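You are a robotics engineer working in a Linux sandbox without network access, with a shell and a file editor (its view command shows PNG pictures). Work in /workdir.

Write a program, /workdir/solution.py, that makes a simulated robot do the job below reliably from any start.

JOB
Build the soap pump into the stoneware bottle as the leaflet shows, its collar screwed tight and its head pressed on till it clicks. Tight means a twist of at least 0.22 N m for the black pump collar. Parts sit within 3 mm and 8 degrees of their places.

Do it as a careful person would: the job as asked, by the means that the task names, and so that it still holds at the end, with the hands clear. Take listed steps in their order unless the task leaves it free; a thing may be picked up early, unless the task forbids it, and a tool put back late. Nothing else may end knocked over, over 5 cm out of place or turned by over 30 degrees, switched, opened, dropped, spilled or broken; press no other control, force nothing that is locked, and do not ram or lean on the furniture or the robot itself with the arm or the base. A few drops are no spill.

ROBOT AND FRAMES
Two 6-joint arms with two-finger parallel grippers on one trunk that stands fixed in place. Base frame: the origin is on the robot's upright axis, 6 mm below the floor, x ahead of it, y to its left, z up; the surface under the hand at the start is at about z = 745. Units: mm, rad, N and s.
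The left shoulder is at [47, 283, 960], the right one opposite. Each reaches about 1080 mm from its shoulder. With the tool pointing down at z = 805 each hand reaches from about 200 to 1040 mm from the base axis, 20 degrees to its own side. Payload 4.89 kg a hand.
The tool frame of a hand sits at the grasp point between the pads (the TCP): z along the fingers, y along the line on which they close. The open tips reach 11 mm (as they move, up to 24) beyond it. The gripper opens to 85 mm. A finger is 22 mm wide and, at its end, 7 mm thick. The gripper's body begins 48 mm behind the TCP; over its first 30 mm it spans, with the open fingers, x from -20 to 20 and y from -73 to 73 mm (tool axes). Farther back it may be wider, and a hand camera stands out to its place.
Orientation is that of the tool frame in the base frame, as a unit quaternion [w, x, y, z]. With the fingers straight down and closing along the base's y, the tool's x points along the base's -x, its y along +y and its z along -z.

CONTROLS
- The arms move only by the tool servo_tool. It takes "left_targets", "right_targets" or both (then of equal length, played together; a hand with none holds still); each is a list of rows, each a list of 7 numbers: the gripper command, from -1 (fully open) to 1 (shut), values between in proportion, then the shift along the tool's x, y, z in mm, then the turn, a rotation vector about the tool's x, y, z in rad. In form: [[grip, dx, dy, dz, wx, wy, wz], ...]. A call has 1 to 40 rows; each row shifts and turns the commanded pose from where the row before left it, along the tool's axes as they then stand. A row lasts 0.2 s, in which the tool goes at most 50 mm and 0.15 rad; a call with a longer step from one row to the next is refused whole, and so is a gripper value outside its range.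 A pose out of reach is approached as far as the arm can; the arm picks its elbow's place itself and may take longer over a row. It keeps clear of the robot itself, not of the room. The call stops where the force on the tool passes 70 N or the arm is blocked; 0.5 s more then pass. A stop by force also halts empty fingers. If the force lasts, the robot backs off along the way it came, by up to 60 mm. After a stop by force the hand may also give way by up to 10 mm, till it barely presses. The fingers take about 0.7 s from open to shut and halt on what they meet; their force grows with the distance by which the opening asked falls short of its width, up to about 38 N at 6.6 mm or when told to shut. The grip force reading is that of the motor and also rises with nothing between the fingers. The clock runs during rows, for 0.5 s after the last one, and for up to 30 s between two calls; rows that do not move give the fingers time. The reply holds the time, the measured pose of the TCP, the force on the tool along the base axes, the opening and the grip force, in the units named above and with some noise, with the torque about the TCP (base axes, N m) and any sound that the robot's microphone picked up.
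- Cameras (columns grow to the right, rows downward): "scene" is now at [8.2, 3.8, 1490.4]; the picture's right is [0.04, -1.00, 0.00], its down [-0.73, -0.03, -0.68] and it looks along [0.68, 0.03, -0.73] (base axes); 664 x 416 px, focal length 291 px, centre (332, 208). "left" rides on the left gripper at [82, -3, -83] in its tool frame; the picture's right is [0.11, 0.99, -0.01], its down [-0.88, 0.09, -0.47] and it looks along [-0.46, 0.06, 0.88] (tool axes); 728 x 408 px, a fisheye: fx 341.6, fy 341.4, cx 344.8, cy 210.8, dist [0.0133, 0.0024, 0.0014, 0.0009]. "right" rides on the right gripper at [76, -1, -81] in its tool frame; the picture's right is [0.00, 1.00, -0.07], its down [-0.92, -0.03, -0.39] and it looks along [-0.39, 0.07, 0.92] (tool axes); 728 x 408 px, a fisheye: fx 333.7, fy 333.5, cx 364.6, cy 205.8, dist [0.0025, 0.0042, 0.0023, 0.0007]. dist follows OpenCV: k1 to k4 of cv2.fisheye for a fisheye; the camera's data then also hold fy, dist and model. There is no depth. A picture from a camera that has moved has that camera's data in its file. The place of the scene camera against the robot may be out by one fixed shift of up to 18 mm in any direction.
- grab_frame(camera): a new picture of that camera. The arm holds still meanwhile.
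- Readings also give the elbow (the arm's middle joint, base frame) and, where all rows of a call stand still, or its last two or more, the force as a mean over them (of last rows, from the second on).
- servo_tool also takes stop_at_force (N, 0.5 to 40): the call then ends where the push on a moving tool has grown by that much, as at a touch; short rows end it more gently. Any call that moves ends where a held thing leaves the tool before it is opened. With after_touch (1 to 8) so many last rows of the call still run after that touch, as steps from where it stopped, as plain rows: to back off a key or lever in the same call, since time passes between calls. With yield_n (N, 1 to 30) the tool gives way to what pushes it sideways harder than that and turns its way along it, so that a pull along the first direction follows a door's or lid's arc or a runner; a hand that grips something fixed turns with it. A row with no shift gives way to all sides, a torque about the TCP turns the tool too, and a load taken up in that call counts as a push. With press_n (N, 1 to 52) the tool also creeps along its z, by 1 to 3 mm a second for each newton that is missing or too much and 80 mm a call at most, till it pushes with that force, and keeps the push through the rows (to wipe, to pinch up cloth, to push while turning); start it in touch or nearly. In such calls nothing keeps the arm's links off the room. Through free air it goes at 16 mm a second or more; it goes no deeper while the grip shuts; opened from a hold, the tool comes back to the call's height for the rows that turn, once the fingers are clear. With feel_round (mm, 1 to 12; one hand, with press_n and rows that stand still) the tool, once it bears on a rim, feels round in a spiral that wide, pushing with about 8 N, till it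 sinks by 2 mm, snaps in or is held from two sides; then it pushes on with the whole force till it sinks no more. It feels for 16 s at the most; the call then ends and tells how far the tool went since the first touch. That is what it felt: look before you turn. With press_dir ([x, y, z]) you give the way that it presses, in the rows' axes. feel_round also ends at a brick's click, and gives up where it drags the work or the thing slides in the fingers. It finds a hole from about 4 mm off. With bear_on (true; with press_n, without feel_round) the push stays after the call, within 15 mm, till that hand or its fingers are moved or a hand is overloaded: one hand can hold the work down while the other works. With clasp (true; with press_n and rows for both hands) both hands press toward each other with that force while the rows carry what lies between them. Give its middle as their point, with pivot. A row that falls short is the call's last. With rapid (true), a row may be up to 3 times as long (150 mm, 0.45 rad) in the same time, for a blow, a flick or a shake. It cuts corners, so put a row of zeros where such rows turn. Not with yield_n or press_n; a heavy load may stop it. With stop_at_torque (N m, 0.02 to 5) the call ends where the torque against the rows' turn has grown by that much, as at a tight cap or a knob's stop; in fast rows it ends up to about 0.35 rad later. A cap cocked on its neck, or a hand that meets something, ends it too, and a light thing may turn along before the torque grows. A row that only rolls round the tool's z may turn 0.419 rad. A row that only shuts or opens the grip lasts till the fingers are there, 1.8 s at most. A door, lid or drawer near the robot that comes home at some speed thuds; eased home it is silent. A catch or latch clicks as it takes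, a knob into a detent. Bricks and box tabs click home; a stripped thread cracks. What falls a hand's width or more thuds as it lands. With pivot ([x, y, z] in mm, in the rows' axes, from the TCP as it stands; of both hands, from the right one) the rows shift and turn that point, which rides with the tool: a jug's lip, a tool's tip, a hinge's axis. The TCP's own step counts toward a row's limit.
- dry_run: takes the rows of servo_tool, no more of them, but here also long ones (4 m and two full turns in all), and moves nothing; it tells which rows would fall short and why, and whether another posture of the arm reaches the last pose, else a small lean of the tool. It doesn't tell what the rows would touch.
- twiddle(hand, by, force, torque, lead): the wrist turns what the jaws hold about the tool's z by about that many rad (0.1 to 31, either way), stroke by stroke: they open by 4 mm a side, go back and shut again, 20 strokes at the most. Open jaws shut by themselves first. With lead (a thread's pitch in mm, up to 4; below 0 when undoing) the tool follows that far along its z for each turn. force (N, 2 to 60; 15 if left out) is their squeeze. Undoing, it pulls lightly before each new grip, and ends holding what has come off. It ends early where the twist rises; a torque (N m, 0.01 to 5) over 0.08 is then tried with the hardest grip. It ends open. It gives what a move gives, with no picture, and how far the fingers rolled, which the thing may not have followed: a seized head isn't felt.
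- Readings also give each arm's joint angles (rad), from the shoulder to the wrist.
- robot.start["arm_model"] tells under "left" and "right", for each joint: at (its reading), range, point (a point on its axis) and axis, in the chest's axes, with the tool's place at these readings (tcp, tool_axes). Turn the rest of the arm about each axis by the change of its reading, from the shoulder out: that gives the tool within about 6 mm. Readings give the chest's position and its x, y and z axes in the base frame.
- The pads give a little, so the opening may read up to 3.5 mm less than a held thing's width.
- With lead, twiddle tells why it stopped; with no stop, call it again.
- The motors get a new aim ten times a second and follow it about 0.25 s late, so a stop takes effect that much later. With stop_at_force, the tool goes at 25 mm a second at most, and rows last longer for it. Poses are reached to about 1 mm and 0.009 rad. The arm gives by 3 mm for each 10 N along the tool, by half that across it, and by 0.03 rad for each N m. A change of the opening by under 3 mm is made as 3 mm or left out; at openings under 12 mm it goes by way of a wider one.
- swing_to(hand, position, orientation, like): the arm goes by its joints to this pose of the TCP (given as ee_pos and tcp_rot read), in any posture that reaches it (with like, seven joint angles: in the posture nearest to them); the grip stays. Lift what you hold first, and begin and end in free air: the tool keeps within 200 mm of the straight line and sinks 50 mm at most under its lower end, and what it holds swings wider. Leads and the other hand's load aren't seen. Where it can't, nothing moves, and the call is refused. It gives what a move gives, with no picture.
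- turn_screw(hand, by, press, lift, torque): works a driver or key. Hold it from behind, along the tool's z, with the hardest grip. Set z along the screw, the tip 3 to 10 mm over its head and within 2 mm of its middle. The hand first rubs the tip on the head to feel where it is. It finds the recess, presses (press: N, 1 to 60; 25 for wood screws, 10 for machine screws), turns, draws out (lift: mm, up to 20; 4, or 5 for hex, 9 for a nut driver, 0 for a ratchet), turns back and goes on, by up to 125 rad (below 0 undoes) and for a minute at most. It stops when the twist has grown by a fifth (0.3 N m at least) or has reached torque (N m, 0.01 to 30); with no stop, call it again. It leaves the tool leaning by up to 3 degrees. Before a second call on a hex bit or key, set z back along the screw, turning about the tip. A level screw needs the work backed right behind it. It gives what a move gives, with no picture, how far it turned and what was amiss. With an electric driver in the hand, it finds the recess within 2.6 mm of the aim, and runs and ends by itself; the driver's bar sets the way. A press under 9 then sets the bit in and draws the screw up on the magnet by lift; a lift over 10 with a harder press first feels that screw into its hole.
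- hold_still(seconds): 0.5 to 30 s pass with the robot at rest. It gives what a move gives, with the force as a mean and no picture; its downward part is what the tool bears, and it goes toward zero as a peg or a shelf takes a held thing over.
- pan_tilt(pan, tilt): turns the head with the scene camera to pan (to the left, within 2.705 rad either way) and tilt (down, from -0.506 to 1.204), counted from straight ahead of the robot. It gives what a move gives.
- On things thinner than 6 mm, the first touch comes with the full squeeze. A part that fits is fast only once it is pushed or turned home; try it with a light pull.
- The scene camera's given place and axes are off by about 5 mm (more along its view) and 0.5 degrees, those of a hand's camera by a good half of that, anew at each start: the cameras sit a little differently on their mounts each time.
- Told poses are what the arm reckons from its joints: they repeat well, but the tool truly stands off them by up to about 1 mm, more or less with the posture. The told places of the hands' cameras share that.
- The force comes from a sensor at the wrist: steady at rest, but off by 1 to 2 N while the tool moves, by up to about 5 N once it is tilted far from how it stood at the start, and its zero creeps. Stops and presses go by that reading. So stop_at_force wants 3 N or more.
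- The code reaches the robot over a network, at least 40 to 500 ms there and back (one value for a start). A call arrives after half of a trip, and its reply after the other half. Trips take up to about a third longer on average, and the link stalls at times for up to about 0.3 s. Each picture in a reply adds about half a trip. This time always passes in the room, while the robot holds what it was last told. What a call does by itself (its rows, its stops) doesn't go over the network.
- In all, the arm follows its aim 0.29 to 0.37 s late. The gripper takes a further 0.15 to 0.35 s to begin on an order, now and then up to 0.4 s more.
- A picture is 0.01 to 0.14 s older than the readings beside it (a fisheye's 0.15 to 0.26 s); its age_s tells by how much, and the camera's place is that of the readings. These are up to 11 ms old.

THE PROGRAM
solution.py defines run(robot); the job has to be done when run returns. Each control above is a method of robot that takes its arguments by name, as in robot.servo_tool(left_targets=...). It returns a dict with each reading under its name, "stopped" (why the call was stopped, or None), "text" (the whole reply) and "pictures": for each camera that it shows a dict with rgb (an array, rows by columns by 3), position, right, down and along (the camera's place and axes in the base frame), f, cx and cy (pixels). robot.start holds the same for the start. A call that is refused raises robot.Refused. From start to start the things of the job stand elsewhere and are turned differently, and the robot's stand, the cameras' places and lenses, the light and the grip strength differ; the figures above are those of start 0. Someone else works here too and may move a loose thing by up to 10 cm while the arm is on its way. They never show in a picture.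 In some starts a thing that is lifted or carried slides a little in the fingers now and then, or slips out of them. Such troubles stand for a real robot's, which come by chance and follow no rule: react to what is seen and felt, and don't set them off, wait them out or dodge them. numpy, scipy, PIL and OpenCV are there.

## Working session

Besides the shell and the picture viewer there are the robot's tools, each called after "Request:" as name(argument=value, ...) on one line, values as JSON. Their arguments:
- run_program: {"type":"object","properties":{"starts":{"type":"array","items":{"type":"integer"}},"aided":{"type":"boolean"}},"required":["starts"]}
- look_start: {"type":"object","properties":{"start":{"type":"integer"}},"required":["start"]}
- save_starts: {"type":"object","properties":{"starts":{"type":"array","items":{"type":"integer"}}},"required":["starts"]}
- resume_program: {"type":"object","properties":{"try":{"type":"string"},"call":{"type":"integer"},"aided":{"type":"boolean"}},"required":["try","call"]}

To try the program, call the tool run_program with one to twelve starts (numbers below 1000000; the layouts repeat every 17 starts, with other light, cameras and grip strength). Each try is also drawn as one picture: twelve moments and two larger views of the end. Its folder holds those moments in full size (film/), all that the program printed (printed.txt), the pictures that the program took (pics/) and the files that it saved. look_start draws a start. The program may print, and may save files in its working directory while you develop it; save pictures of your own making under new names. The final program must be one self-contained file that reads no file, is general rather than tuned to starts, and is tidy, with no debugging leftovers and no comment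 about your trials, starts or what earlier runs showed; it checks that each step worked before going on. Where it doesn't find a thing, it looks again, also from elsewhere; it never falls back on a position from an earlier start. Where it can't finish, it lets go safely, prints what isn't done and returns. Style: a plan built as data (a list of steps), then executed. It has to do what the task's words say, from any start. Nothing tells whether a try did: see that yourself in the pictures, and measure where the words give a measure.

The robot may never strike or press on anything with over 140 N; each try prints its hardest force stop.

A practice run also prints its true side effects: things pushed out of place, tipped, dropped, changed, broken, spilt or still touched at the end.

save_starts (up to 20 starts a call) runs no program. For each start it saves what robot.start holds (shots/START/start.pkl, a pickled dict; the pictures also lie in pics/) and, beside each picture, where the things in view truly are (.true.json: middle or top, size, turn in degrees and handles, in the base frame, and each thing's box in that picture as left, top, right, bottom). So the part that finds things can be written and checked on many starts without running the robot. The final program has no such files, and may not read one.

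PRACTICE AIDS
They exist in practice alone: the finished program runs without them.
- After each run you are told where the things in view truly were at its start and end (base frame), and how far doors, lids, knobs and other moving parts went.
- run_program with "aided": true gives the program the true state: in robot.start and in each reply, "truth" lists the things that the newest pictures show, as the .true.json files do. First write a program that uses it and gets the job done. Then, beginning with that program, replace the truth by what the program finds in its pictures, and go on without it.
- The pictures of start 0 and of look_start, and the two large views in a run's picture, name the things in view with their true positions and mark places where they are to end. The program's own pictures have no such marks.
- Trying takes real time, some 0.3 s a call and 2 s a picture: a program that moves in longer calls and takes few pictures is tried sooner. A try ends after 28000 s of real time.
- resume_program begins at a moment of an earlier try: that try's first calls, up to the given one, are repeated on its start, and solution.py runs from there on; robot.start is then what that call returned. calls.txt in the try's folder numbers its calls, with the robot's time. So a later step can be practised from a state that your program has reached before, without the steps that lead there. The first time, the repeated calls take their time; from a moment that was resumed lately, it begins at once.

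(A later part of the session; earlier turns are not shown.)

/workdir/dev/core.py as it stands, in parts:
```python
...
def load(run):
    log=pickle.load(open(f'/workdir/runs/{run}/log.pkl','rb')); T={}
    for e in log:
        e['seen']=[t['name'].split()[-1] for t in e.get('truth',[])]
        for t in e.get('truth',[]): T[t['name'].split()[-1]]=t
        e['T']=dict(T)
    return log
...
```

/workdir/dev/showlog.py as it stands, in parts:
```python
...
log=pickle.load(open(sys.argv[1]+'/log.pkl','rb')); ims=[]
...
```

```bash
cd /workdir && cat src/f_find.py && cat dev/core.py dev/t10.py
```

```text
# ---------------------------------------------------------------- finding things

@lru_cache(64)
def hand_mesh(opening):
    return Mesh(*(box_loft(low - 0.8, high + 0.8) for low, high in hand_boxes(opening)[:-2]))


def hand_body(pose, opening):
    return Body(hand_mesh(round(opening)), pose)


def pad_bodies(pose, opening):
    """The dark rubber facings of the two fingers."""
    half = np.array([(PAD_HALF_WIDTH, 0, -37.1), (PAD_HALF_WIDTH, 0, -4.8), (9.6, 0, -1.45), (6.2, 0, 0)])
    rim, face = np.vstack([half * (-1, 1, 1), half[::-1]]), 0.69 * Y
    mesh = Mesh(np.array([0 * rim - face, rim - face, rim + face, 0 * rim + face]))
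    mesh.sharp[:] = False
    return [Body(mesh, pose @ Pose([0, side * (opening / 2 + 0.87), tip_reach(opening)]), tint='dark')
            for side in (1, -1)]


def board_mesh():
    bevel = 0.8
    return Mesh(box_loft((*(bevel - BOARD_HALF), -BOARD_THICKNESS), (*(BOARD_HALF - bevel), -bevel)))


def spot_board(views, z):
    """The board is the oblong that is darker than what lies round it."""
    step = 5.0
    xs, ys = np.arange(200, 1250, step), span(750, step)
    floor = lattice(xs, ys, [z])
    slopes, count = 0, 0.5
    for view in views:
        seen = view.shows(floor).reshape(len(xs), -1).astype(np.float32)
        seen = cv2.erode(seen, np.ones((7, 7)))
        light = blur(np.log(sample(view.rgb, view.project(floor)).mean(1) + 8).reshape(seen.shape), 1.5)
        slope = np.array(np.gradient(light))
        slopes, count = slopes + seen * slope / (np.hypot(*slope) + 0.03), count + seen
    slopes = blur((slopes / count).transpose(1, 2, 0), 1)
    offsets = span(400, step)
    plane, found = lattice(offsets, offsets, [0]), []
    for yaw, size in product(span(44 * DEG, 2 * DEG), (0.92, 0.97, 1.02, 1.07)):
        inside = ramp((abs(plane @ turn(Z * yaw))[:, :2] - BOARD_HALF * size).max(1), step, -step)
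        kernels = np.gradient(inside.reshape(len(offsets), -1).astype(np.float32))
        scores = -sum(cv2.filter2D(slopes[..., k], -1, kernels[k], borderType=cv2.BORDER_CONSTANT) for k in (0, 1))
        found.append((scores.max(), yaw, size, scores.argmax()))
    _, yaw, size, at = max(found)
    return Body(board_mesh(), Pose(floor[at], turn(Z * yaw)), (20, 20, 20, 0, 0, 0.05, 0.05), size=size)


def calibrate(camera, sightings):
    """Correct a hand camera's place by where it shows its own pads."""
    for reach in (10, 3):
        shifts = lattice(*[span(reach, reach / 14)] * 3)
        scores = sum(match(pad, [view], -shifts @ view.pose.R.T) for view, pad in sightings)
        camera.nudge([*shifts[np.argmax(scores)], 0, 0, 0])
    return np.mean(list(fit(sightings, spreads=(1.5, 1, 0.8), loose=[camera]).values()))


NO_SHIFT = np.zeros((1, 3))
FLAT_GIVE = (2, 2, 0.1, 0, 0, 0.2, 0)
FREE_GIVE = (2, 2, 2, 0.2, 0.2, 0.2, 0)


def flat_shifts(reach):
    return lattice(span(reach, reach / 12), span(reach, reach / 12), [0])


def best_views(views, body, others, count):
    """The views that show the most of a body."""
    shown = [Trace(view, body, others, 4).share / view.pixel_size(body.middle) for view in views]
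    return [views[i] for i in np.argsort(shown)[::-1][:count] if shown[i] > 0]


def best_match(body, poses, views, shifts, others):
    """Put the body at the best of these poses, shifted, and return its score."""
    scores = np.array([match(replace(body, pose=pose), views, shifts, others) for pose in poses])
    i, j = np.unravel_index(scores.argmax(), scores.shape)
    body.pose = poses[i].shifted(shifts[j])
    return scores[i, j]


def spun(pose, centre, rotation):
    """The pose turned about a point."""
    return Pose(centre + rotation @ (pose.p - centre), rotation @ pose.R)


def patches(room, tint, height, views, others):
    """Places over the board and round it where the views agree on a tint, the clearest first."""
    xs, ys = np.arange(-440, 170, 4.0), span(480, 4.0)
    floor = room.ground(room.board.outward(lattice(xs, ys, [0])))
    total, count = 0, 0.7
    for view in views:
        seen = view.shows(floor + Z * height, others).reshape(len(xs), -1).astype(np.float32)
        seen = cv2.erode(seen, np.ones((3, 3))) / view.pixel_size(floor).reshape(seen.shape) ** 2
        values = sample(blur(view.tint(tint), 1.5), view.project(floor + Z * height)).reshape(seen.shape)
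        total, count = total + seen * values, count + seen
    agreed = blur((total / count) ** 2, 1.5)
    agreed -= blur(agreed, 12)
    peaks = np.flatnonzero((agreed == cv2.dilate(agreed, np.ones((7, 7)))) & (agreed > 0.03))
    return floor[peaks[np.argsort(-agreed.flat[peaks])][:6]]


def refine(name, body, views, others):
    """Fit a part that lies somewhere: flat on its top, unless it clearly leans. Returns its score."""
    results = []
    for give, handicap in [(FLAT_GIVE, 0)] + [(FREE_GIVE, 0.05)] * (name not in ('bottle', 'ball')):
        trial = replace(body, give=give)
        fit(product(views, [trial]), others)
        results.append((match(trial, views, NO_SHIFT, others)[0] - handicap, trial.pose))
    score, body.pose = max(results, key=lambda result: result[0])
    return score


def try_at(room, name, place, tilt, views, others):
    """How well a part fits near a place when it lies at this tilt, and its pose then."""
    bulk, rest = Z * PARTS[name].bulk * room.scale, turn(X * tilt * DEG)
    height = -((room.shapes[name].points - bulk) @ rest.T)[:, 2].min()
    body = room.body(name, Pose(place + Z * height - rest @ bulk, rest))
    views = best_views(views, body, others, 4)
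    is_round = tilt % 180 == 0 and name not in ('bottle', 'head')
    for yaws, reach in [([0], 18)] if is_round else [(np.arange(0, 360, 15), 18), (span(10, 2.5), 5)]:
        poses = [spun(body.pose, body.pose.outward(bulk), turn(Z * yaw * DEG)) for yaw in yaws]
        best_match(body, poses, views[:3], flat_shifts(reach), others)
    body.pose = body.pose.shifted(Z * (room.ground(body.pose.outward(bulk))[2] - place[2]))
    return refine(name, body, views, others), body.pose


def spot(room, name, views):
    """Search the views for a part. Returns its best score and pose."""
    part, others = PARTS[name], room.bodies(without=[name])
    found = []
    if name == 'ball':
        ball = room.body(name, room.ball_stand)
        found.append((match(ball, best_views(views, ball, others, 3), flat_shifts(1), others).max(), ball.pose))
    places = patches(room, part.tint, 60 if name == 'bottle' else min(part.bulk, 12), views, others)
    for tilt, place in product(part.rests, places):
        found.append(try_at(room, name, place, tilt, views, others))
    return found


import os
os.environ['OMP_NUM_THREADS']='1'; os.environ['OPENBLAS_NUM_THREADS']='1'
import glob,pickle,sys,time,re
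for f in sorted(glob.glob('/workdir/src/*.py')): exec(compile(open(f).read(),f,'exec'))
cv2.setNumThreads(1)
np.set_printoptions(precision=2,suppress=True,linewidth=200)
from geo import grid
def load(run):
    log=pickle.load(open(f'/workdir/runs/{run}/log.pkl','rb')); T={}
    for e in log:
        e['seen']=[t['name'].split()[-1] for t in e.get('truth',[])]
        for t in e.get('truth',[]): T[t['name'].split()[-1]]=t
        e['T']=dict(T)
    return log
def overlay(view,bodies,c=None,half=None,n=400,gamma=0.6,label='',others=(),img=None):
    c=bodies[0].middle if c is None else c; half=half or bodies[0].mesh.radius*1.25
    uv=view.project(c); k=n/(2*half/view.pixel_size(c))
    M=np.array([[-k,0,n/2+k*uv[0]],[0,-k,n/2+k*uv[1]]])
    src=view.rgb if img is None else np.dstack([img*255]*3)
    im=cv2.warpAffine((255*(src.clip(0,255)/255.)**gamma).astype(np.uint8)[...,::-1].copy(),M,(n,n),flags=cv2.INTER_CUBIC)
    for b in bodies:
        t=Trace(view,b,[*bodies,*others],max(1,7/k))
        for p,o in zip(t.pixels,t.outline):
            q=M@[*p,1]; cv2.circle(im,(int(round(q[0])),int(round(q[1]))),1,(0,255,0) if o else (255,0,255),-1)
    cv2.putText(im,label,(3,14),0,.45,(0,255,255)); return im
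def save(ims,cols,name='m'): cv2.imwrite(f'/workdir/dev/{name}.png',grid(ims,cols))
TINT=dict(bottle='green',seal='red',chamber='white',ball='steel',spring='steel',piston='blue',collar='black',sleeve='yellow',head='black')
def true_pose(n,t,shape):
    c=np.array(t['centre'])
    if n=='chamber' and t['tilt']>45:
        a=heading((t['yaw']-90)*DEG)*np.cos(6.3*DEG)+Z*np.sin(6.3*DEG); R=axes_from(a,Z)
    else: R=turn(Z*(t['yaw']-90)*DEG)
    return Pose(c-R@shape.mesh.middle,R)
def true_board(log):
    b=[e['T']['board'] for e in log if 'board' in e['T']][0]; k=b['size'][0]/640
    return Body(board_mesh(),Pose([*b['centre'][:2],b['foot_top_z'][0]+BOARD_THICKNESS*k],turn(Z*(b['yaw']+90)*DEG)),(.4,.4,.6,0,0,.006,.001),size=k)
def Hd(e,side=None): return Pose(*e['hands'][side or e['side']][:2])
def views_of(log,board,cams=None):
    cams={} if cams is None else cams
    for e in log:
        if e['side']=='scene': continue
        cam=cams.setdefault(e['side'],Camera(Hd(e),e['pic']))
        e['view']=View(e['pic'],cam,Hd(e),[hand_body(Hd(e,k),e['hands'][k][2]) for k in e['hands']])
        e['view'].balance(board.pose.outward(lattice(span(120,20),span(280,20),[0])))
    return cams
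from core import *
ims=[]
for run in sys.argv[1:]:
    log=load(run); tb=true_board(log); cams=views_of(log,tb)
    es=[e for e in log if e['tag']=='survey']; views=[e['view'] for e in es]
    for s,c in cams.items():
        sg=[]
        for e in es:
            if e['side']==s:
                v=View(e['pic'],c,Hd(e)); sg+=[(v,b) for b in pad_bodies(Hd(e),85)]
        calibrate(c,sg)
    board=replace(tb,give=(20,20,20,0,0,.05,.05)); fit(product(views,[board])); print(run,'board',board.pose.p-tb.pose.p,board.size/tb.size)
    room=Room([],board); T=es[-1]['T']
    for n in 'bottle collar head seal sleeve piston chamber ball spring'.split():
        t0=time.time(); found=spot(room,n,views); sc,pose=max(found,key=lambda f:f[0]); room.poses[n]=pose; b=room.body(n)
        print('  %-8s %.2f'%(n,sc),(b.middle-T[n]['centre']).round(1),'tilt %.0f/%d'%(angle_between(pose.z,Z)/DEG,T[n]['tilt']),'yaw %.1f'%(wrap(azimuth(pose.z if n=='chamber' else pose.x)-(T[n]['yaw']-90)*DEG)/DEG) if n in('bottle','head','chamber') else '',
              ' '.join('%d%s'%(100*s,'*'*int(norm(room.body(n,p).middle-T[n]['centre'])<15)) for s,p in found),'%.1fs'%(time.time()-t0))
```

```bash
cd /workdir && cat dev/exp1.py && cat dev/main6.py && cat dev/main5.py
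```

```text
import pickle
np.set_printoptions(precision=2, suppress=True)
GR = dict(seal=(8.5,36,4), chamber=(125.5,34,5), ball=(5.5,11,3.5), spring=(23,16.4,5), piston=(48,11.2,9), collar=(14,45,7), sleeve=(11,21,6), head=(19,30,6))
class Job:
    def __init__(s, robot):
        s.robot=robot; s.arms=[Arm(robot,'left'),Arm(robot,'right')]; s.room=Room(s.arms); s.log=[]; s.T=dict(T0)
        s.upd(robot.start)
        for a in s.arms:
            p=s.look(a,'start'); a.mount=a.pose.inverse()@Pose(p['position'],np.array([p['right'],p['down'],p['along']]).T)
        r=s.room; r.scale=0.973; r.table_z=746
        r.furniture=[Block(Pose([700,0,696]),(450,900,50)), Block(Pose([695,-84,750.3],turn(Z*-8*DEG)),(146,312,4.3)),
                     Block(Pose([866,-70,746],turn(Z*-7*DEG)@turn(Y*20*DEG))@Pose([50,0,140]),(50,215,140)), cylinder(Pose([738,108,755]),0,55,8)]
        s.sync()
    def upd(s,r):
        for t in r.get('truth',[]): s.T[t['name'].split()[-1]]=t
    def tp(s,n):
        t=s.T[n]; c=np.array(t['centre']); h=SHAPES[n].outline[-1][0]*s.room.scale
        if n=='head':
            R=turn(Z*(t['yaw']-90)*DEG); return Pose(c-R@[16.6,0,h/2],R)
        if n=='chamber' and t['tilt']>45:
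            a=heading((t['yaw']-90)*DEG)*np.cos(6.3*DEG)+Z*np.sin(6.3*DEG); return Pose(c-a*h/2,axes_from(a,Z))
        return Pose(c-Z*h/2,turn(Z*(t['yaw']-90)*DEG))
    def sync(s):
        for n in SHAPES:
            if n in s.T: s.room.poses[n]=s.tp(n)
    def look(s,a,tag):
        g=s.robot.grab_frame(camera=a.side); s.upd(g)
        s.log.append(dict(tag=tag,side=a.side,pic=g['pictures'][a.side],hands={b.side:(b.pose.p,b.pose.R,b.opening) for b in s.arms},truth=g['truth']))
        return g['pictures'][a.side]
    def show(s,n,msg=''):
        t=s.T[n]; b=s.T['bottle']; print(msg,n,np.array(t['centre'])-[*b['centre'][:2],b['foot_top_z'][0]],'tilt',t['tilt'],'yaw',t['yaw'],np.array(t['foot_top_z'])-b['foot_top_z'][0],'bottle',b['centre'],b['yaw'],b['tilt'])
    def park(s,a):
        sg=np.sign(a.base[1]); s.room.travel(a,a.rolled(np.array([520,sg*330-70,1080.]),-Z,0))
    def aim(s,a,target,az,el,dist,off=8*DEG):
        d=-(heading(az)*np.cos(el)+Z*np.sin(el))
        loc=unit(np.array([-np.sin(26*DEG+off),0,np.cos(26*DEG+off)]))
        R=axes_from(d,-Z)@axes_from(loc,X).T
        return Pose(target-d*dist-R@a.mount.p,R)
    def grasp(s,n,a):
        r=s.room; P=r.poses[n]; h,w,e=GR[n]; h*=r.scale; w*=r.scale; c=P.outward([0,0,h])
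        gaps=r.gauge(a,w+14,[n]); gap=lambda p: gaps(p).min(); best=None
        F=axes_from(-P.z,Z)
        for psi in np.arange(0,360,15)*DEG:
            for th in np.array([0,10,-10,20,-20,42,-42])*DEG:
                R=F@turn(Z*psi)@turn(Y*th)
                if R[2,2]>-0.65 or abs(R[2,1])>0.1: continue
                if n=='head' and R[:,0]@P.x<0.9: continue
                G=Pose(c+(e-tip_reach(w))*R[:,2],R); g=gap(G)
                if g<1: continue
                g2=gap(G.shifted(Z*25))
                cost=abs(th)/DEG+abs(a.roll(G))*3-min(g2,25)+ (20 if n=='chamber' and G.x[2]<0 else 0)
                if best is None or cost<best[0]: best=(cost,G,th,g,g2)
        print(n,'grasp',best[2]/DEG,best[3:]); return best[1]
    def fetch(s,n,a):
        r=s.room; o=r.other(a); s.park(o)
        h,w,e=GR[n]; w*=r.scale
        a.set_jaws(w+14)
        for k in range(3):
            G=s.grasp(n,a); old=r.poses[n].p
            r.travel(a,G.shifted(Z*45)); s.look(a,'pre '+n); s.sync()
            if norm(old-r.poses[n].p)<3: break
        if n=='chamber' and 0: return
        a.follow([G.shifted(Z*15)]); a.feel(G,5,2.5); s.look(a,'at '+n); a.set_jaws(0); print(n,'width',a.opening,'nominal',w,a.servo(np.zeros((1,6)))[a.side+'_finger_force'])
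        held=a.pose.inverse()@r.poses.pop(n); a.load=held.outward(points_of(n,r.scale))
        r0=a.servo([[*(Z*10@a.pose.R),0,0,0]]*4); say(r0); print('lifted',a.opening)
        if r0['stopped']: a.load=np.zeros((0,3)); s.look(a,'lost'); s.sync(); return s.fetch(n,a)
        return held
    def bring(s,n,a,held,z):
        r=s.room; o=r.other(a); B=r.poses['bottle']; sg=np.sign(a.base[1])
        T=Pose(B.p+Z*z,B.R)@held.inverse()
        if n!='head':
            T=Pose(B.p+Z*z,turn(Z*(sg*115*DEG-azimuth(T.x)))@B.R)@held.inverse()
        print('travel',r.travel(a,T)); o.set_jaws(85)
        gaps=r.gauge(o,85)
        for dist,az,el in product((185,200,215,230,250,280),(100,115,130,85),(18,26)):
            s.obs=s.aim(o,B.p+Z*(z+5),-sg*az*DEG,el*DEG,dist)
            if gaps(s.obs).min()>12 and r.gauge(o,85,other_pose=a.pose.shifted(-Z*dict(chamber=130,collar=75).get(n,30)))(s.obs).min()>12: break
        print('obs',dist,az,el,r.travel(o,s.obs))
        for k in range(2):
            s.look(a,'over '+n); s.look(o,'over '+n); s.show(n,'over')
            if n=='chamber' and k==0: 
                a.feel(a.pose.shifted(-Z*62),4,4); continue
            d=(s.tp('bottle').p-s.tp(n).p)*[1,1,0]
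            if k==0 or norm(d)>0.9: a.feel(a.pose.shifted(d-Z*2))
    def put(s,n,a,depth):
        o=s.room.other(a); z0=a.pose.p[2]
        ok=a.feel(a.pose.shifted(-Z*depth),10 if n in ('piston','collar','chamber') else 5,1); print('down',ok,z0-a.pose.p[2],a.force); s.look(o,'down '+n); s.show(n,'down')
    def release(s,n,a):
        o=s.room.other(a)
        a.set_jaws(a.opening+12); a.load=np.zeros((0,3)); a.follow([a.pose.shifted(Z*35)]); s.look(a,'rel '+n); s.look(o,'rel '+n); s.show(n,'released'); s.sync()
def say(r): print('   >',r['stopped'],'|',' '.join(l for l in r['text'].split('\n') if not l.startswith(('left_','right_','chest','head pan','t:','left joints','right joints'))))
def run(robot):
    s=Job(robot)
    try: main(s)
    finally: pickle.dump(s.log,open('log.pkl','wb'))
def ramp(s,n,a,forces,pic=True):
    o=s.room.other(a)
    for F in forces:
        r=a.servo(np.zeros((6,6)),press_n=F,press_dir=[float(v) for v in -Z@a.pose.R]); print('press',F,'z',a.pose.p,a.force,a.opening); say(r)
    s.look(o,'pressed '+n); s.show(n,'pressed')
def tamp(s,n,a,w,top,forces):
    B=s.room.poses['bottle']; a.set_jaws(w); sg=np.sign(a.base[1])
    P=Pose(B.p+Z*(top+tip_reach(w)+10),axes_from(-Z,heading(sg*115*DEG)))
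    a.follow([P.shifted(Z*15),P]); a.feel(P.shifted(-Z*25),4,1); print('touch',a.pose.p[2]-tip_reach(w)-B.p[2], a.pose.p)
    ramp(s,n,a,forces); a.follow([a.pose.shifted(Z*30)]); a.set_jaws(60); s.look(a,'tamped '+n); s.look(s.room.other(a),'tamped '+n); s.show(n,'tamped'); s.sync()
T0={'seal': {'name': 'red neck seal', 'centre': [572.0, -138.0, 760.0], 'size': [35.0, 35.0, 10.0], 'yaw': -76.0, 'tilt': 0, 'foot_top_z': [755.0, 764.0]}, 'chamber': {'name': 'white pump chamber', 'centre': [821.0, 80.0, 764.0], 'size': [33.0, 33.0, 131.0], 'yaw': -64.0, 'tilt': 83, 'foot_top_z': [737.0, 791.0]}, 'ball': {'name': 'steel valve ball', 'centre': [638.0, 110.0, 772.0], 'size': [11.0, 11.0, 11.0], 'yaw': -98.0, 'tilt': 0, 'foot_top_z': [767.0, 778.0]}, 'spring': {'name': 'pump spring', 'centre': [650.0, -202.0, 768.0], 'size': [16.0, 16.0, 27.0], 'yaw': -143.0, 'tilt': 0, 'foot_top_z': [755.0, 782.0]}, 'piston': {'name': 'blue piston', 'centre': [747.0, 139.0, 783.0], 'size': [17.0, 17.0, 56.0], 'yaw': 43.0, 'tilt': 0, 'foot_top_z': [755.0, 811.0]}, 'sleeve': {'name': 'yellow lock sleeve', 'centre': [505.0, -160.0, 754.0], 'size': [20.0, 20.0, 16.0], 'yaw': 74.0, 'tilt': 0, 'foot_top_z': [746.0, 761.0]}, 'collar': {'name': 'black pump collar', 'centre': [806.0, -159.0, 769.0], 'size': [44.0, 44.0, 29.0], 'yaw': 84.0, 'tilt': 0, 'foot_top_z': [755.0, 784.0]}, 'head': {'name': 'black pump head', 'centre': [533.0, -297.0, 766.0], 'size': [29.0, 62.0, 23.0], 'yaw': -174.0, 'tilt': 0, 'foot_top_z': [755.0, 778.0]}, 'bottle': {'name': 'stoneware bottle', 'centre': [642.0, -77.0, 822.0], 'size': [56.0, 56.0, 134.0], 'yaw': -98.0, 'tilt': 0, 'foot_top_z': [755.0, 889.0]}, 'board': {'name': 'pump parts board', 'centre': [695.0, -84.0, 778.0], 'size': [623.0, 292.0, 63.0], 'yaw': -98.0, 'tilt':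 0, 'foot_top_z': [746.0, 809.0]}}
def setup(s):
    r=s.room; T=s.T; b=T['board']; r.scale=b['size'][0]/640; r.table_z=b['foot_top_z'][0]
    s.board=Pose([*b['centre'][:2],r.table_z+8.7],turn(Z*(b['yaw']+90)*DEG)); k=r.scale
    r.furniture=[Block(Pose([700,0,r.table_z-50]),(450,900,50)), Block(s.board.shifted(-Z*4.3),(150*k,320*k,4.3)),
        Block(s.board@Pose([150*k+20,0,-9],turn(Y*20*DEG))@Pose([50,0,140]),(50,300,140)), cylinder(s.board@Pose([16*k,200*k,0]),0,55,10)]
    r.poses={}; s.sync()
def main(s):
    L,R=s.arms; r=s.room
    s.T={}; s.upd(s.robot.start)
    for e in s.log: s.upd(e)
    s.log.append(dict(tag='start',side='scene',pic=s.robot.start['pictures']['scene'],hands=s.log[0]['hands'],truth=s.robot.start['truth']))
    setup(s); rng=np.random.default_rng(int(L.pose.p[0]*10))
    def go(a,cands,tag):
        gaps=r.gauge(a,a.opening)
        for P in cands:
            if gaps(P).min()>14 and r.route(a,P) is not None:
                r.travel(a,P); s.look(a,tag); s.sync(); return P
        print('no view',tag)
    s.park(L); s.park(R)
    for a in s.arms:
        sg=np.sign(a.base[1])
        a.set_jaws(20); s.look(a,'fingers'); a.set_jaws(85)
        for tx,ty,az in ((-90,190,180),(40,190,140),(-40,20,150)):
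            t=s.board.outward([tx,ty*sg,0])
            go(a,(s.aim(a,t,azimuth(s.board.x)+sg*z*DEG,el*DEG,d,-5*DEG) for d,el,z in product((320,360),(65,55,45),(az,180))),'survey')
        B=r.poses['bottle']
        go(a,(s.aim(a,B.p+Z*100,sg*z*DEG,el*DEG,d,0) for d,el,z in product((200,230,260),(25,35),(125,145))),'side bottle')
        for n in sorted(r.poses,key=lambda n:r.poses[n].p[0]):
            P=r.poses[n]
            if n!='bottle' and (P.p[1]>0)!=(sg>0): continue
            h,w,e=GR.get(n,(150,70,0)); a.set_jaws(w+14)
            r0=rng.uniform(-1.5,1.5)
            for k in range(2):
                P=r.poses[n]; c=P.outward([0,0,h*r.scale if n!='chamber' else 90]); out=unit((c-a.base)*[1,1,0])
                G=go(a,(a.rolled(c+Z*up,-Z*np.cos(t*DEG)+out*np.sin(t*DEG),wrap(r0+d)) for up,t,d in product((60,90,130,170),(0,20,40),(0,.5,-.5,1,-1,2,-2))),'pre '+n)
                if G is not None: r0=a.roll(G)-1.3*np.sign(a.roll(G))
        s.park(a)
def main(s):
    L,R=s.arms
    for n in ('seal','chamber','ball','spring','piston','collar'): s.room.poses.pop(n,None); 
    for n in ('seal','chamber','ball','spring'): s.T.pop(n)
    s.show('collar'); B=s.room.poses['bottle']
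    s.room.travel(L,s.aim(L,B.p+Z*150,100*DEG,18*DEG,215))
    R.follow([R.rolled(R.pose.p,R.pose.z,-2.5)]); R.feel(R.pose.shifted(-Z*63),5,4)
    z0=R.pose.p[2]; tot=0; top=0
    R.set_jaws(0); print('shut',R.force,R.torque)
    for F,st,n in ((6,0.4,5),(6,0.1,6),(15,0.05,4),(25,0.05,4),(35,0.05,4)):
        for i in range(n):
            r=R.servo([[0,0,0,0,0,st]]+[[0]*6]*2,press_n=F); L.read(r); tot+=st; top=R.torque[2]
            print(F,'%.2f'%(tot),'%.1f'%(R.pose.p[2]-z0),R.force,R.torque[2]); 
            if r['stopped'] or 'sound' in r['text']: say(r)
        s.look(L,'t'); s.show('collar')
    R.set_jaws(56); R.follow([R.pose.shifted(Z*70)]); s.look(R,'rel collar'); s.look(L,'rel collar'); s.show('collar'); s.show('piston'); s.sync()
    h=s.fetch('sleeve',R); s.bring('sleeve',R,h,195); s.put('sleeve',R,50); ramp(s,'sleeve',R,[5,12]); s.release('sleeve',R); s.show('piston')
    h=s.fetch('head',R); s.bring('head',R,h,195); s.put('head',R,30); 
    for F in [4,8,12,16,22,30,40,50]: ramp(s,'head',R,[F]); s.show('piston')
    s.release('head',R); s.show('piston')
    s.park(R); s.park(L)
```

```bash
cd /workdir/dev && time python t10.py 024_start1 024_start6; cat showlog.py sheet.py; ls ../runs | head -80
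```

```text
024_start1 board [-0.33  0.09 -0.38] 1.0017645738446976
  bottle   0.44 [-0.5 -0.4  0.3] tilt 0/0 yaw -179.2 44* 5 5 7 1.9s
  collar   0.62 [0.1 0.3 0.7] tilt 0/0  18 19 61* 9 12 4 13 15 43* 11 11 6 18 22 42* 13 16 9 5.1s
  head     0.56 [ 0.2 -0.3  0.6] tilt 0/0 yaw 0.7 55* 15 16 27 7 22 29* 13 11 23 5 31 50* 23 16 15 14 17 30* 14 15 14 8 35 10.2s
  seal     0.75 [-0.4  0.3 -0.3] tilt 0/0  75* 55* 0.7s
  sleeve   0.58 [ 0.3  0.  -0.3] tilt 30/32  57* 52* 0.8s
  piston   0.57 [-0.1 -0.2 -0.4] tilt 0/0  56* 10 34 9 1.5s
  chamber  0.68 [0.1 0.1 0.5] tilt 84/83 yaw -0.2 68* 19 11 19 14 15 3.0s
  ball     0.55 [ -0.7  -1.4 -11.7] tilt 0/0  44* 8 37 45 15 54* 40 0.8s
  spring   0.41 [-25.8   6.  -14.4] tilt 25/0  29* 41 6 18 20 14 14* 28 27 19 34 12 3.4s
024_start6 board [-1.11 -0.84 -0.65] 1.0009337119766022
  bottle   0.42 [-0.9 -0.8 -0.4] tilt 0/0 yaw -179.0 41* 42* 6 8 5 10 2.7s
  collar   0.57 [ 0.4 -0.5 -0.4] tilt 0/0  57* 14 15 13 7 3 40* 14 17 25 7 4 38* 17 16 23 10 7 5.3s
  head     0.62 [-0.3  0.7 -0.5] tilt 0/0 yaw -0.6 16 26 62* 18 22 20 12 24 39* 11 25 21 15 24 47* 12 22 19 16 18 56* 14 30 20 10.4s
  seal     0.67 [-0.2  1.2 -0.2] tilt 0/0  67* 67* 53* 53* 1.0s
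  sleeve   0.62 [ 0.6  2.2 -0.5] tilt 0/0  62* 51* 0.7s
  piston   0.61 [ 0.3 -1.3 -1. ] tilt 0/0  60* 30 0.8s
  chamber  0.50 [0.8 0.5 0.1] tilt 84/83 yaw 0.3 50* 6 15 13 11 16 2.9s
  ball     0.62 [ -1.9  -1.8 -13.2] tilt 0/0  47* 6 10 26 62 62* 55 0.8s
  spring   0.42 [ 0.5 -0.4 -0.6] tilt 0/0  41* 38 14 11 22 15 11* 31 28 19 28 11 3.3s
import sys,pickle,re,cv2,numpy as np
from geo import *
# showlog.py run regex cols scale
log=pickle.load(open(sys.argv[1]+'/log.pkl','rb')); ims=[]
for i,e in enumerate(log):
    lab='%d %s %s'%(i,e['tag'],e['side'])
    if re.search(sys.argv[2],lab):
        im=(255*(e['pic']['rgb'][::-1,::-1,::-1][:,104:624]/255.)**0.7).astype(np.uint8); sc=float(sys.argv[4])
        im=cv2.resize(im,None,fx=sc,fy=sc,interpolation=cv2.INTER_AREA); cv2.putText(im,lab,(3,14),0,.5,(0,255,255)); ims.append(im)
cv2.imwrite('/workdir/dev/m.png',grid(ims,int(sys.argv[3])))
import sys,pickle,re,cv2,glob,numpy as np
from geo import *
# sheet.py glob regex cols scale
ims=[]
for f in sorted(glob.glob('/workdir/runs/'+sys.argv[1]+'/log.pkl')):
    log=pickle.load(open(f,'rb'))
    if len(log)<5: continue
    for i,e in enumerate(log):
        lab='%s %d %s %s'%(f.split('/')[-2],i,e['tag'],e['side'])
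        if re.search(sys.argv[2],lab):
            im=e['pic']['rgb'][::-1,::-1,::-1].copy(); sc=float(sys.argv[4])
            im=cv2.resize(im,None,fx=sc,fy=sc,interpolation=cv2.INTER_AREA); cv2.putText(im,lab,(3,14),0,.5,(0,255,255)); ims.append(im)
cv2.imwrite('/workdir/dev/m.png',grid(ims,int(sys.argv[3])))
002_start4
003_start4
006_start6
007_start5
008_start5
009_start22
010_start22
010_start39
011_start39
012_start39
013_start39
014_start39
015_start5
016_start5
017_start5
018_start5
019_start5
020_start5
021_start5
022_start5
023_start5
024_start0
024_start1
024_start10
024_start11
024_start12
024_start2
024_start3
024_start4
024_start6
024_start7
024_start8
024_start9
real	0m56.668s
user	0m55.775s
sys	0m0.510s
```

View /workdir/start0/pics/000_scene.png

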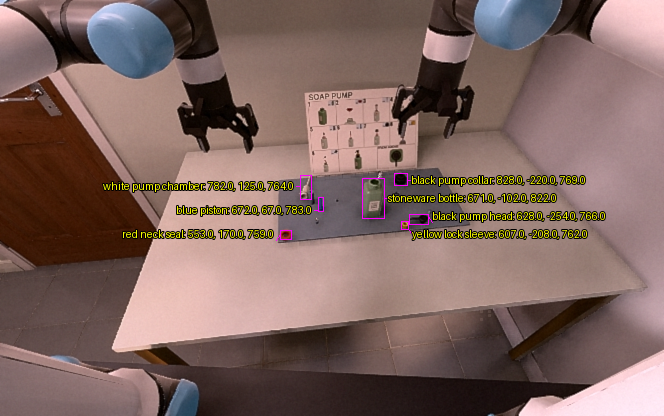

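```bash
cd /workdir/dev && python -c "
import pickle
for r in ('015_start5','018_start5','019_start5','023_start5'):
    print(r,[(i,e['tag'],e['side'][0]) for i,e in enumerate(pickle.load(open('../runs/'+r+'/log.pkl','rb')))])
"; python showlog.py ../runs/019_start5 'over|inside|down' 5 0.6
```

```text
015_start5 [(0, 'start', 'l'), (1, 'start', 'r'), (2, 'pre seal', 'r'), (3, 'at seal', 'r'), (4, 'over seal', 'r'), (5, 'over seal', 'l'), (6, 'over seal', 'r'), (7, 'over seal', 'l'), (8, 'down seal', 'l'), (9, 'rel seal', 'r'), (10, 'rel seal', 'l'), (11, 'pressed seal', 'l'), (12, 'tamped seal', 'r'), (13, 'tamped seal', 'l'), (14, 'pre chamber', 'l'), (15, 'at chamber', 'l'), (16, 'over chamber', 'l'), (17, 'over chamber', 'r'), (18, 'over chamber', 'l'), (19, 'over chamber', 'r'), (20, 'down chamber', 'r'), (21, 'rel chamber', 'l'), (22, 'rel chamber', 'r'), (23, 'inside empty', 'l'), (24, 'pre ball', 'l'), (25, 'at ball', 'l'), (26, 'lost', 'l'), (27, 'pre ball', 'l'), (28, 'at ball', 'l'), (29, 'over ball', 'l'), (30, 'over ball', 'r'), (31, 'over ball', 'l'), (32, 'over ball', 'r'), (33, 'down ball', 'r'), (34, 'rel ball', 'l'), (35, 'rel ball', 'r'), (36, 'inside ball', 'l'), (37, 'pre spring', 'r'), (38, 'at spring', 'r'), (39, 'over spring', 'r'), (40, 'over spring', 'l'), (41, 'over spring', 'r'), (42, 'over spring', 'l'), (43, 'down spring', 'l'), (44, 'rel spring', 'r'), (45, 'rel spring', 'l'), (46, 'inside spring', 'r'), (47, 'pre piston', 'l'), (48, 'at piston', 'l'), (49, 'over piston', 'l'), (50, 'over piston', 'r'), (51, 'over piston', 'l'), (52, 'over piston', 'r'), (53, 'down piston', 'r'), (54, 'pressed piston', 'r'), (55, 'rel piston', 'l'), (56, 'rel piston', 'r'), (57, 'pre collar', 'r'), (58, 'at collar', 'r'), (59, 'over collar', 'r'), (60, 'over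 collar', 'l'), (61, 'over collar', 'r'), (62, 'over collar', 'l'), (63, 'down collar', 'l'), (64, 'pressed collar', 'l'), (65, 't', 'l'), (66, 't', 'l'), (67, 't', 'l'), (68, 't', 'l')]
018_start5 [(0, 'start', 'l'), (1, 'start', 'r'), (2, 'pre seal', 'r'), (3, 'at seal', 'r'), (4, 'over seal', 'r'), (5, 'over seal', 'l'), (6, 'over seal', 'r'), (7, 'over seal', 'l'), (8, 'down seal', 'l'), (9, 'rel seal', 'r'), (10, 'rel seal', 'l'), (11, 'pressed seal', 'l'), (12, 'tamped seal', 'r'), (13, 'tamped seal', 'l'), (14, 'pre chamber', 'l'), (15, 'at chamber', 'l'), (16, 'over chamber', 'l'), (17, 'over chamber', 'r'), (18, 'over chamber', 'l'), (19, 'over chamber', 'r'), (20, 'down chamber', 'r'), (21, 'rel chamber', 'l'), (22, 'rel chamber', 'r')]
019_start5 [(0, 'start', 'l'), (1, 'start', 'r'), (2, 'inside empty', 'r'), (3, 'pre ball', 'l'), (4, 'at ball', 'l'), (5, 'over ball', 'l'), (6, 'over ball', 'r'), (7, 'over ball', 'l'), (8, 'over ball', 'r'), (9, 'down ball', 'r'), (10, 'rel ball', 'l'), (11, 'rel ball', 'r'), (12, 'inside ball', 'r'), (13, 'pre spring', 'r'), (14, 'at spring', 'r'), (15, 'over spring', 'r'), (16, 'over spring', 'l'), (17, 'over spring', 'r'), (18, 'over spring', 'l'), (19, 'down spring', 'l'), (20, 'rel spring', 'r'), (21, 'rel spring', 'l'), (22, 'inside spring', 'r'), (23, 'pre piston', 'l'), (24, 'at piston', 'l'), (25, 'over piston', 'l'), (26, 'over piston', 'r'), (27, 'over piston', 'l'), (28, 'over piston', 'r'), (29, 'down piston', 'r'), (30, 'pressed piston', 'r'), (31, 'rel piston', 'l'), (32, 'rel piston', 'r'), (33, 'pre collar', 'r'), (34, 'at collar', 'r'), (35, 'over collar', 'r'), (36, 'over collar', 'l'), (37, 'over collar', 'r'), (38, 'over collar', 'l'), (39, 'down collar', 'l'), (40, 'pressed collar', 'l'), (41, 't', 'l'),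 (42, 't', 'l'), (43, 't', 'l'), (44, 't', 'l')]
023_start5 [(0, 'start', 'l'), (1, 'start', 'r'), (2, 't', 'l'), (3, 't', 'l'), (4, 't', 'l'), (5, 't', 'l'), (6, 't', 'l'), (7, 'rel collar', 'r'), (8, 'rel collar', 'l'), (9, 'pre sleeve', 'r'), (10, 'at sleeve', 'r'), (11, 'over sleeve', 'r'), (12, 'over sleeve', 'l'), (13, 'over sleeve', 'r'), (14, 'over sleeve', 'l'), (15, 'down sleeve', 'l'), (16, 'pressed sleeve', 'l'), (17, 'rel sleeve', 'r'), (18, 'rel sleeve', 'l'), (19, 'pre head', 'r'), (20, 'at head', 'r'), (21, 'over head', 'r'), (22, 'over head', 'l'), (23, 'over head', 'r'), (24, 'over head', 'l'), (25, 'down head', 'l'), (26, 'pressed head', 'l'), (27, 'pressed head', 'l'), (28, 'pressed head', 'l'), (29, 'pressed head', 'l'), (30, 'pressed head', 'l'), (31, 'pressed head', 'l'), (32, 'pressed head', 'l'), (33, 'pressed head', 'l'), (34, 'rel head', 'r'), (35, 'rel head', 'l')]
```

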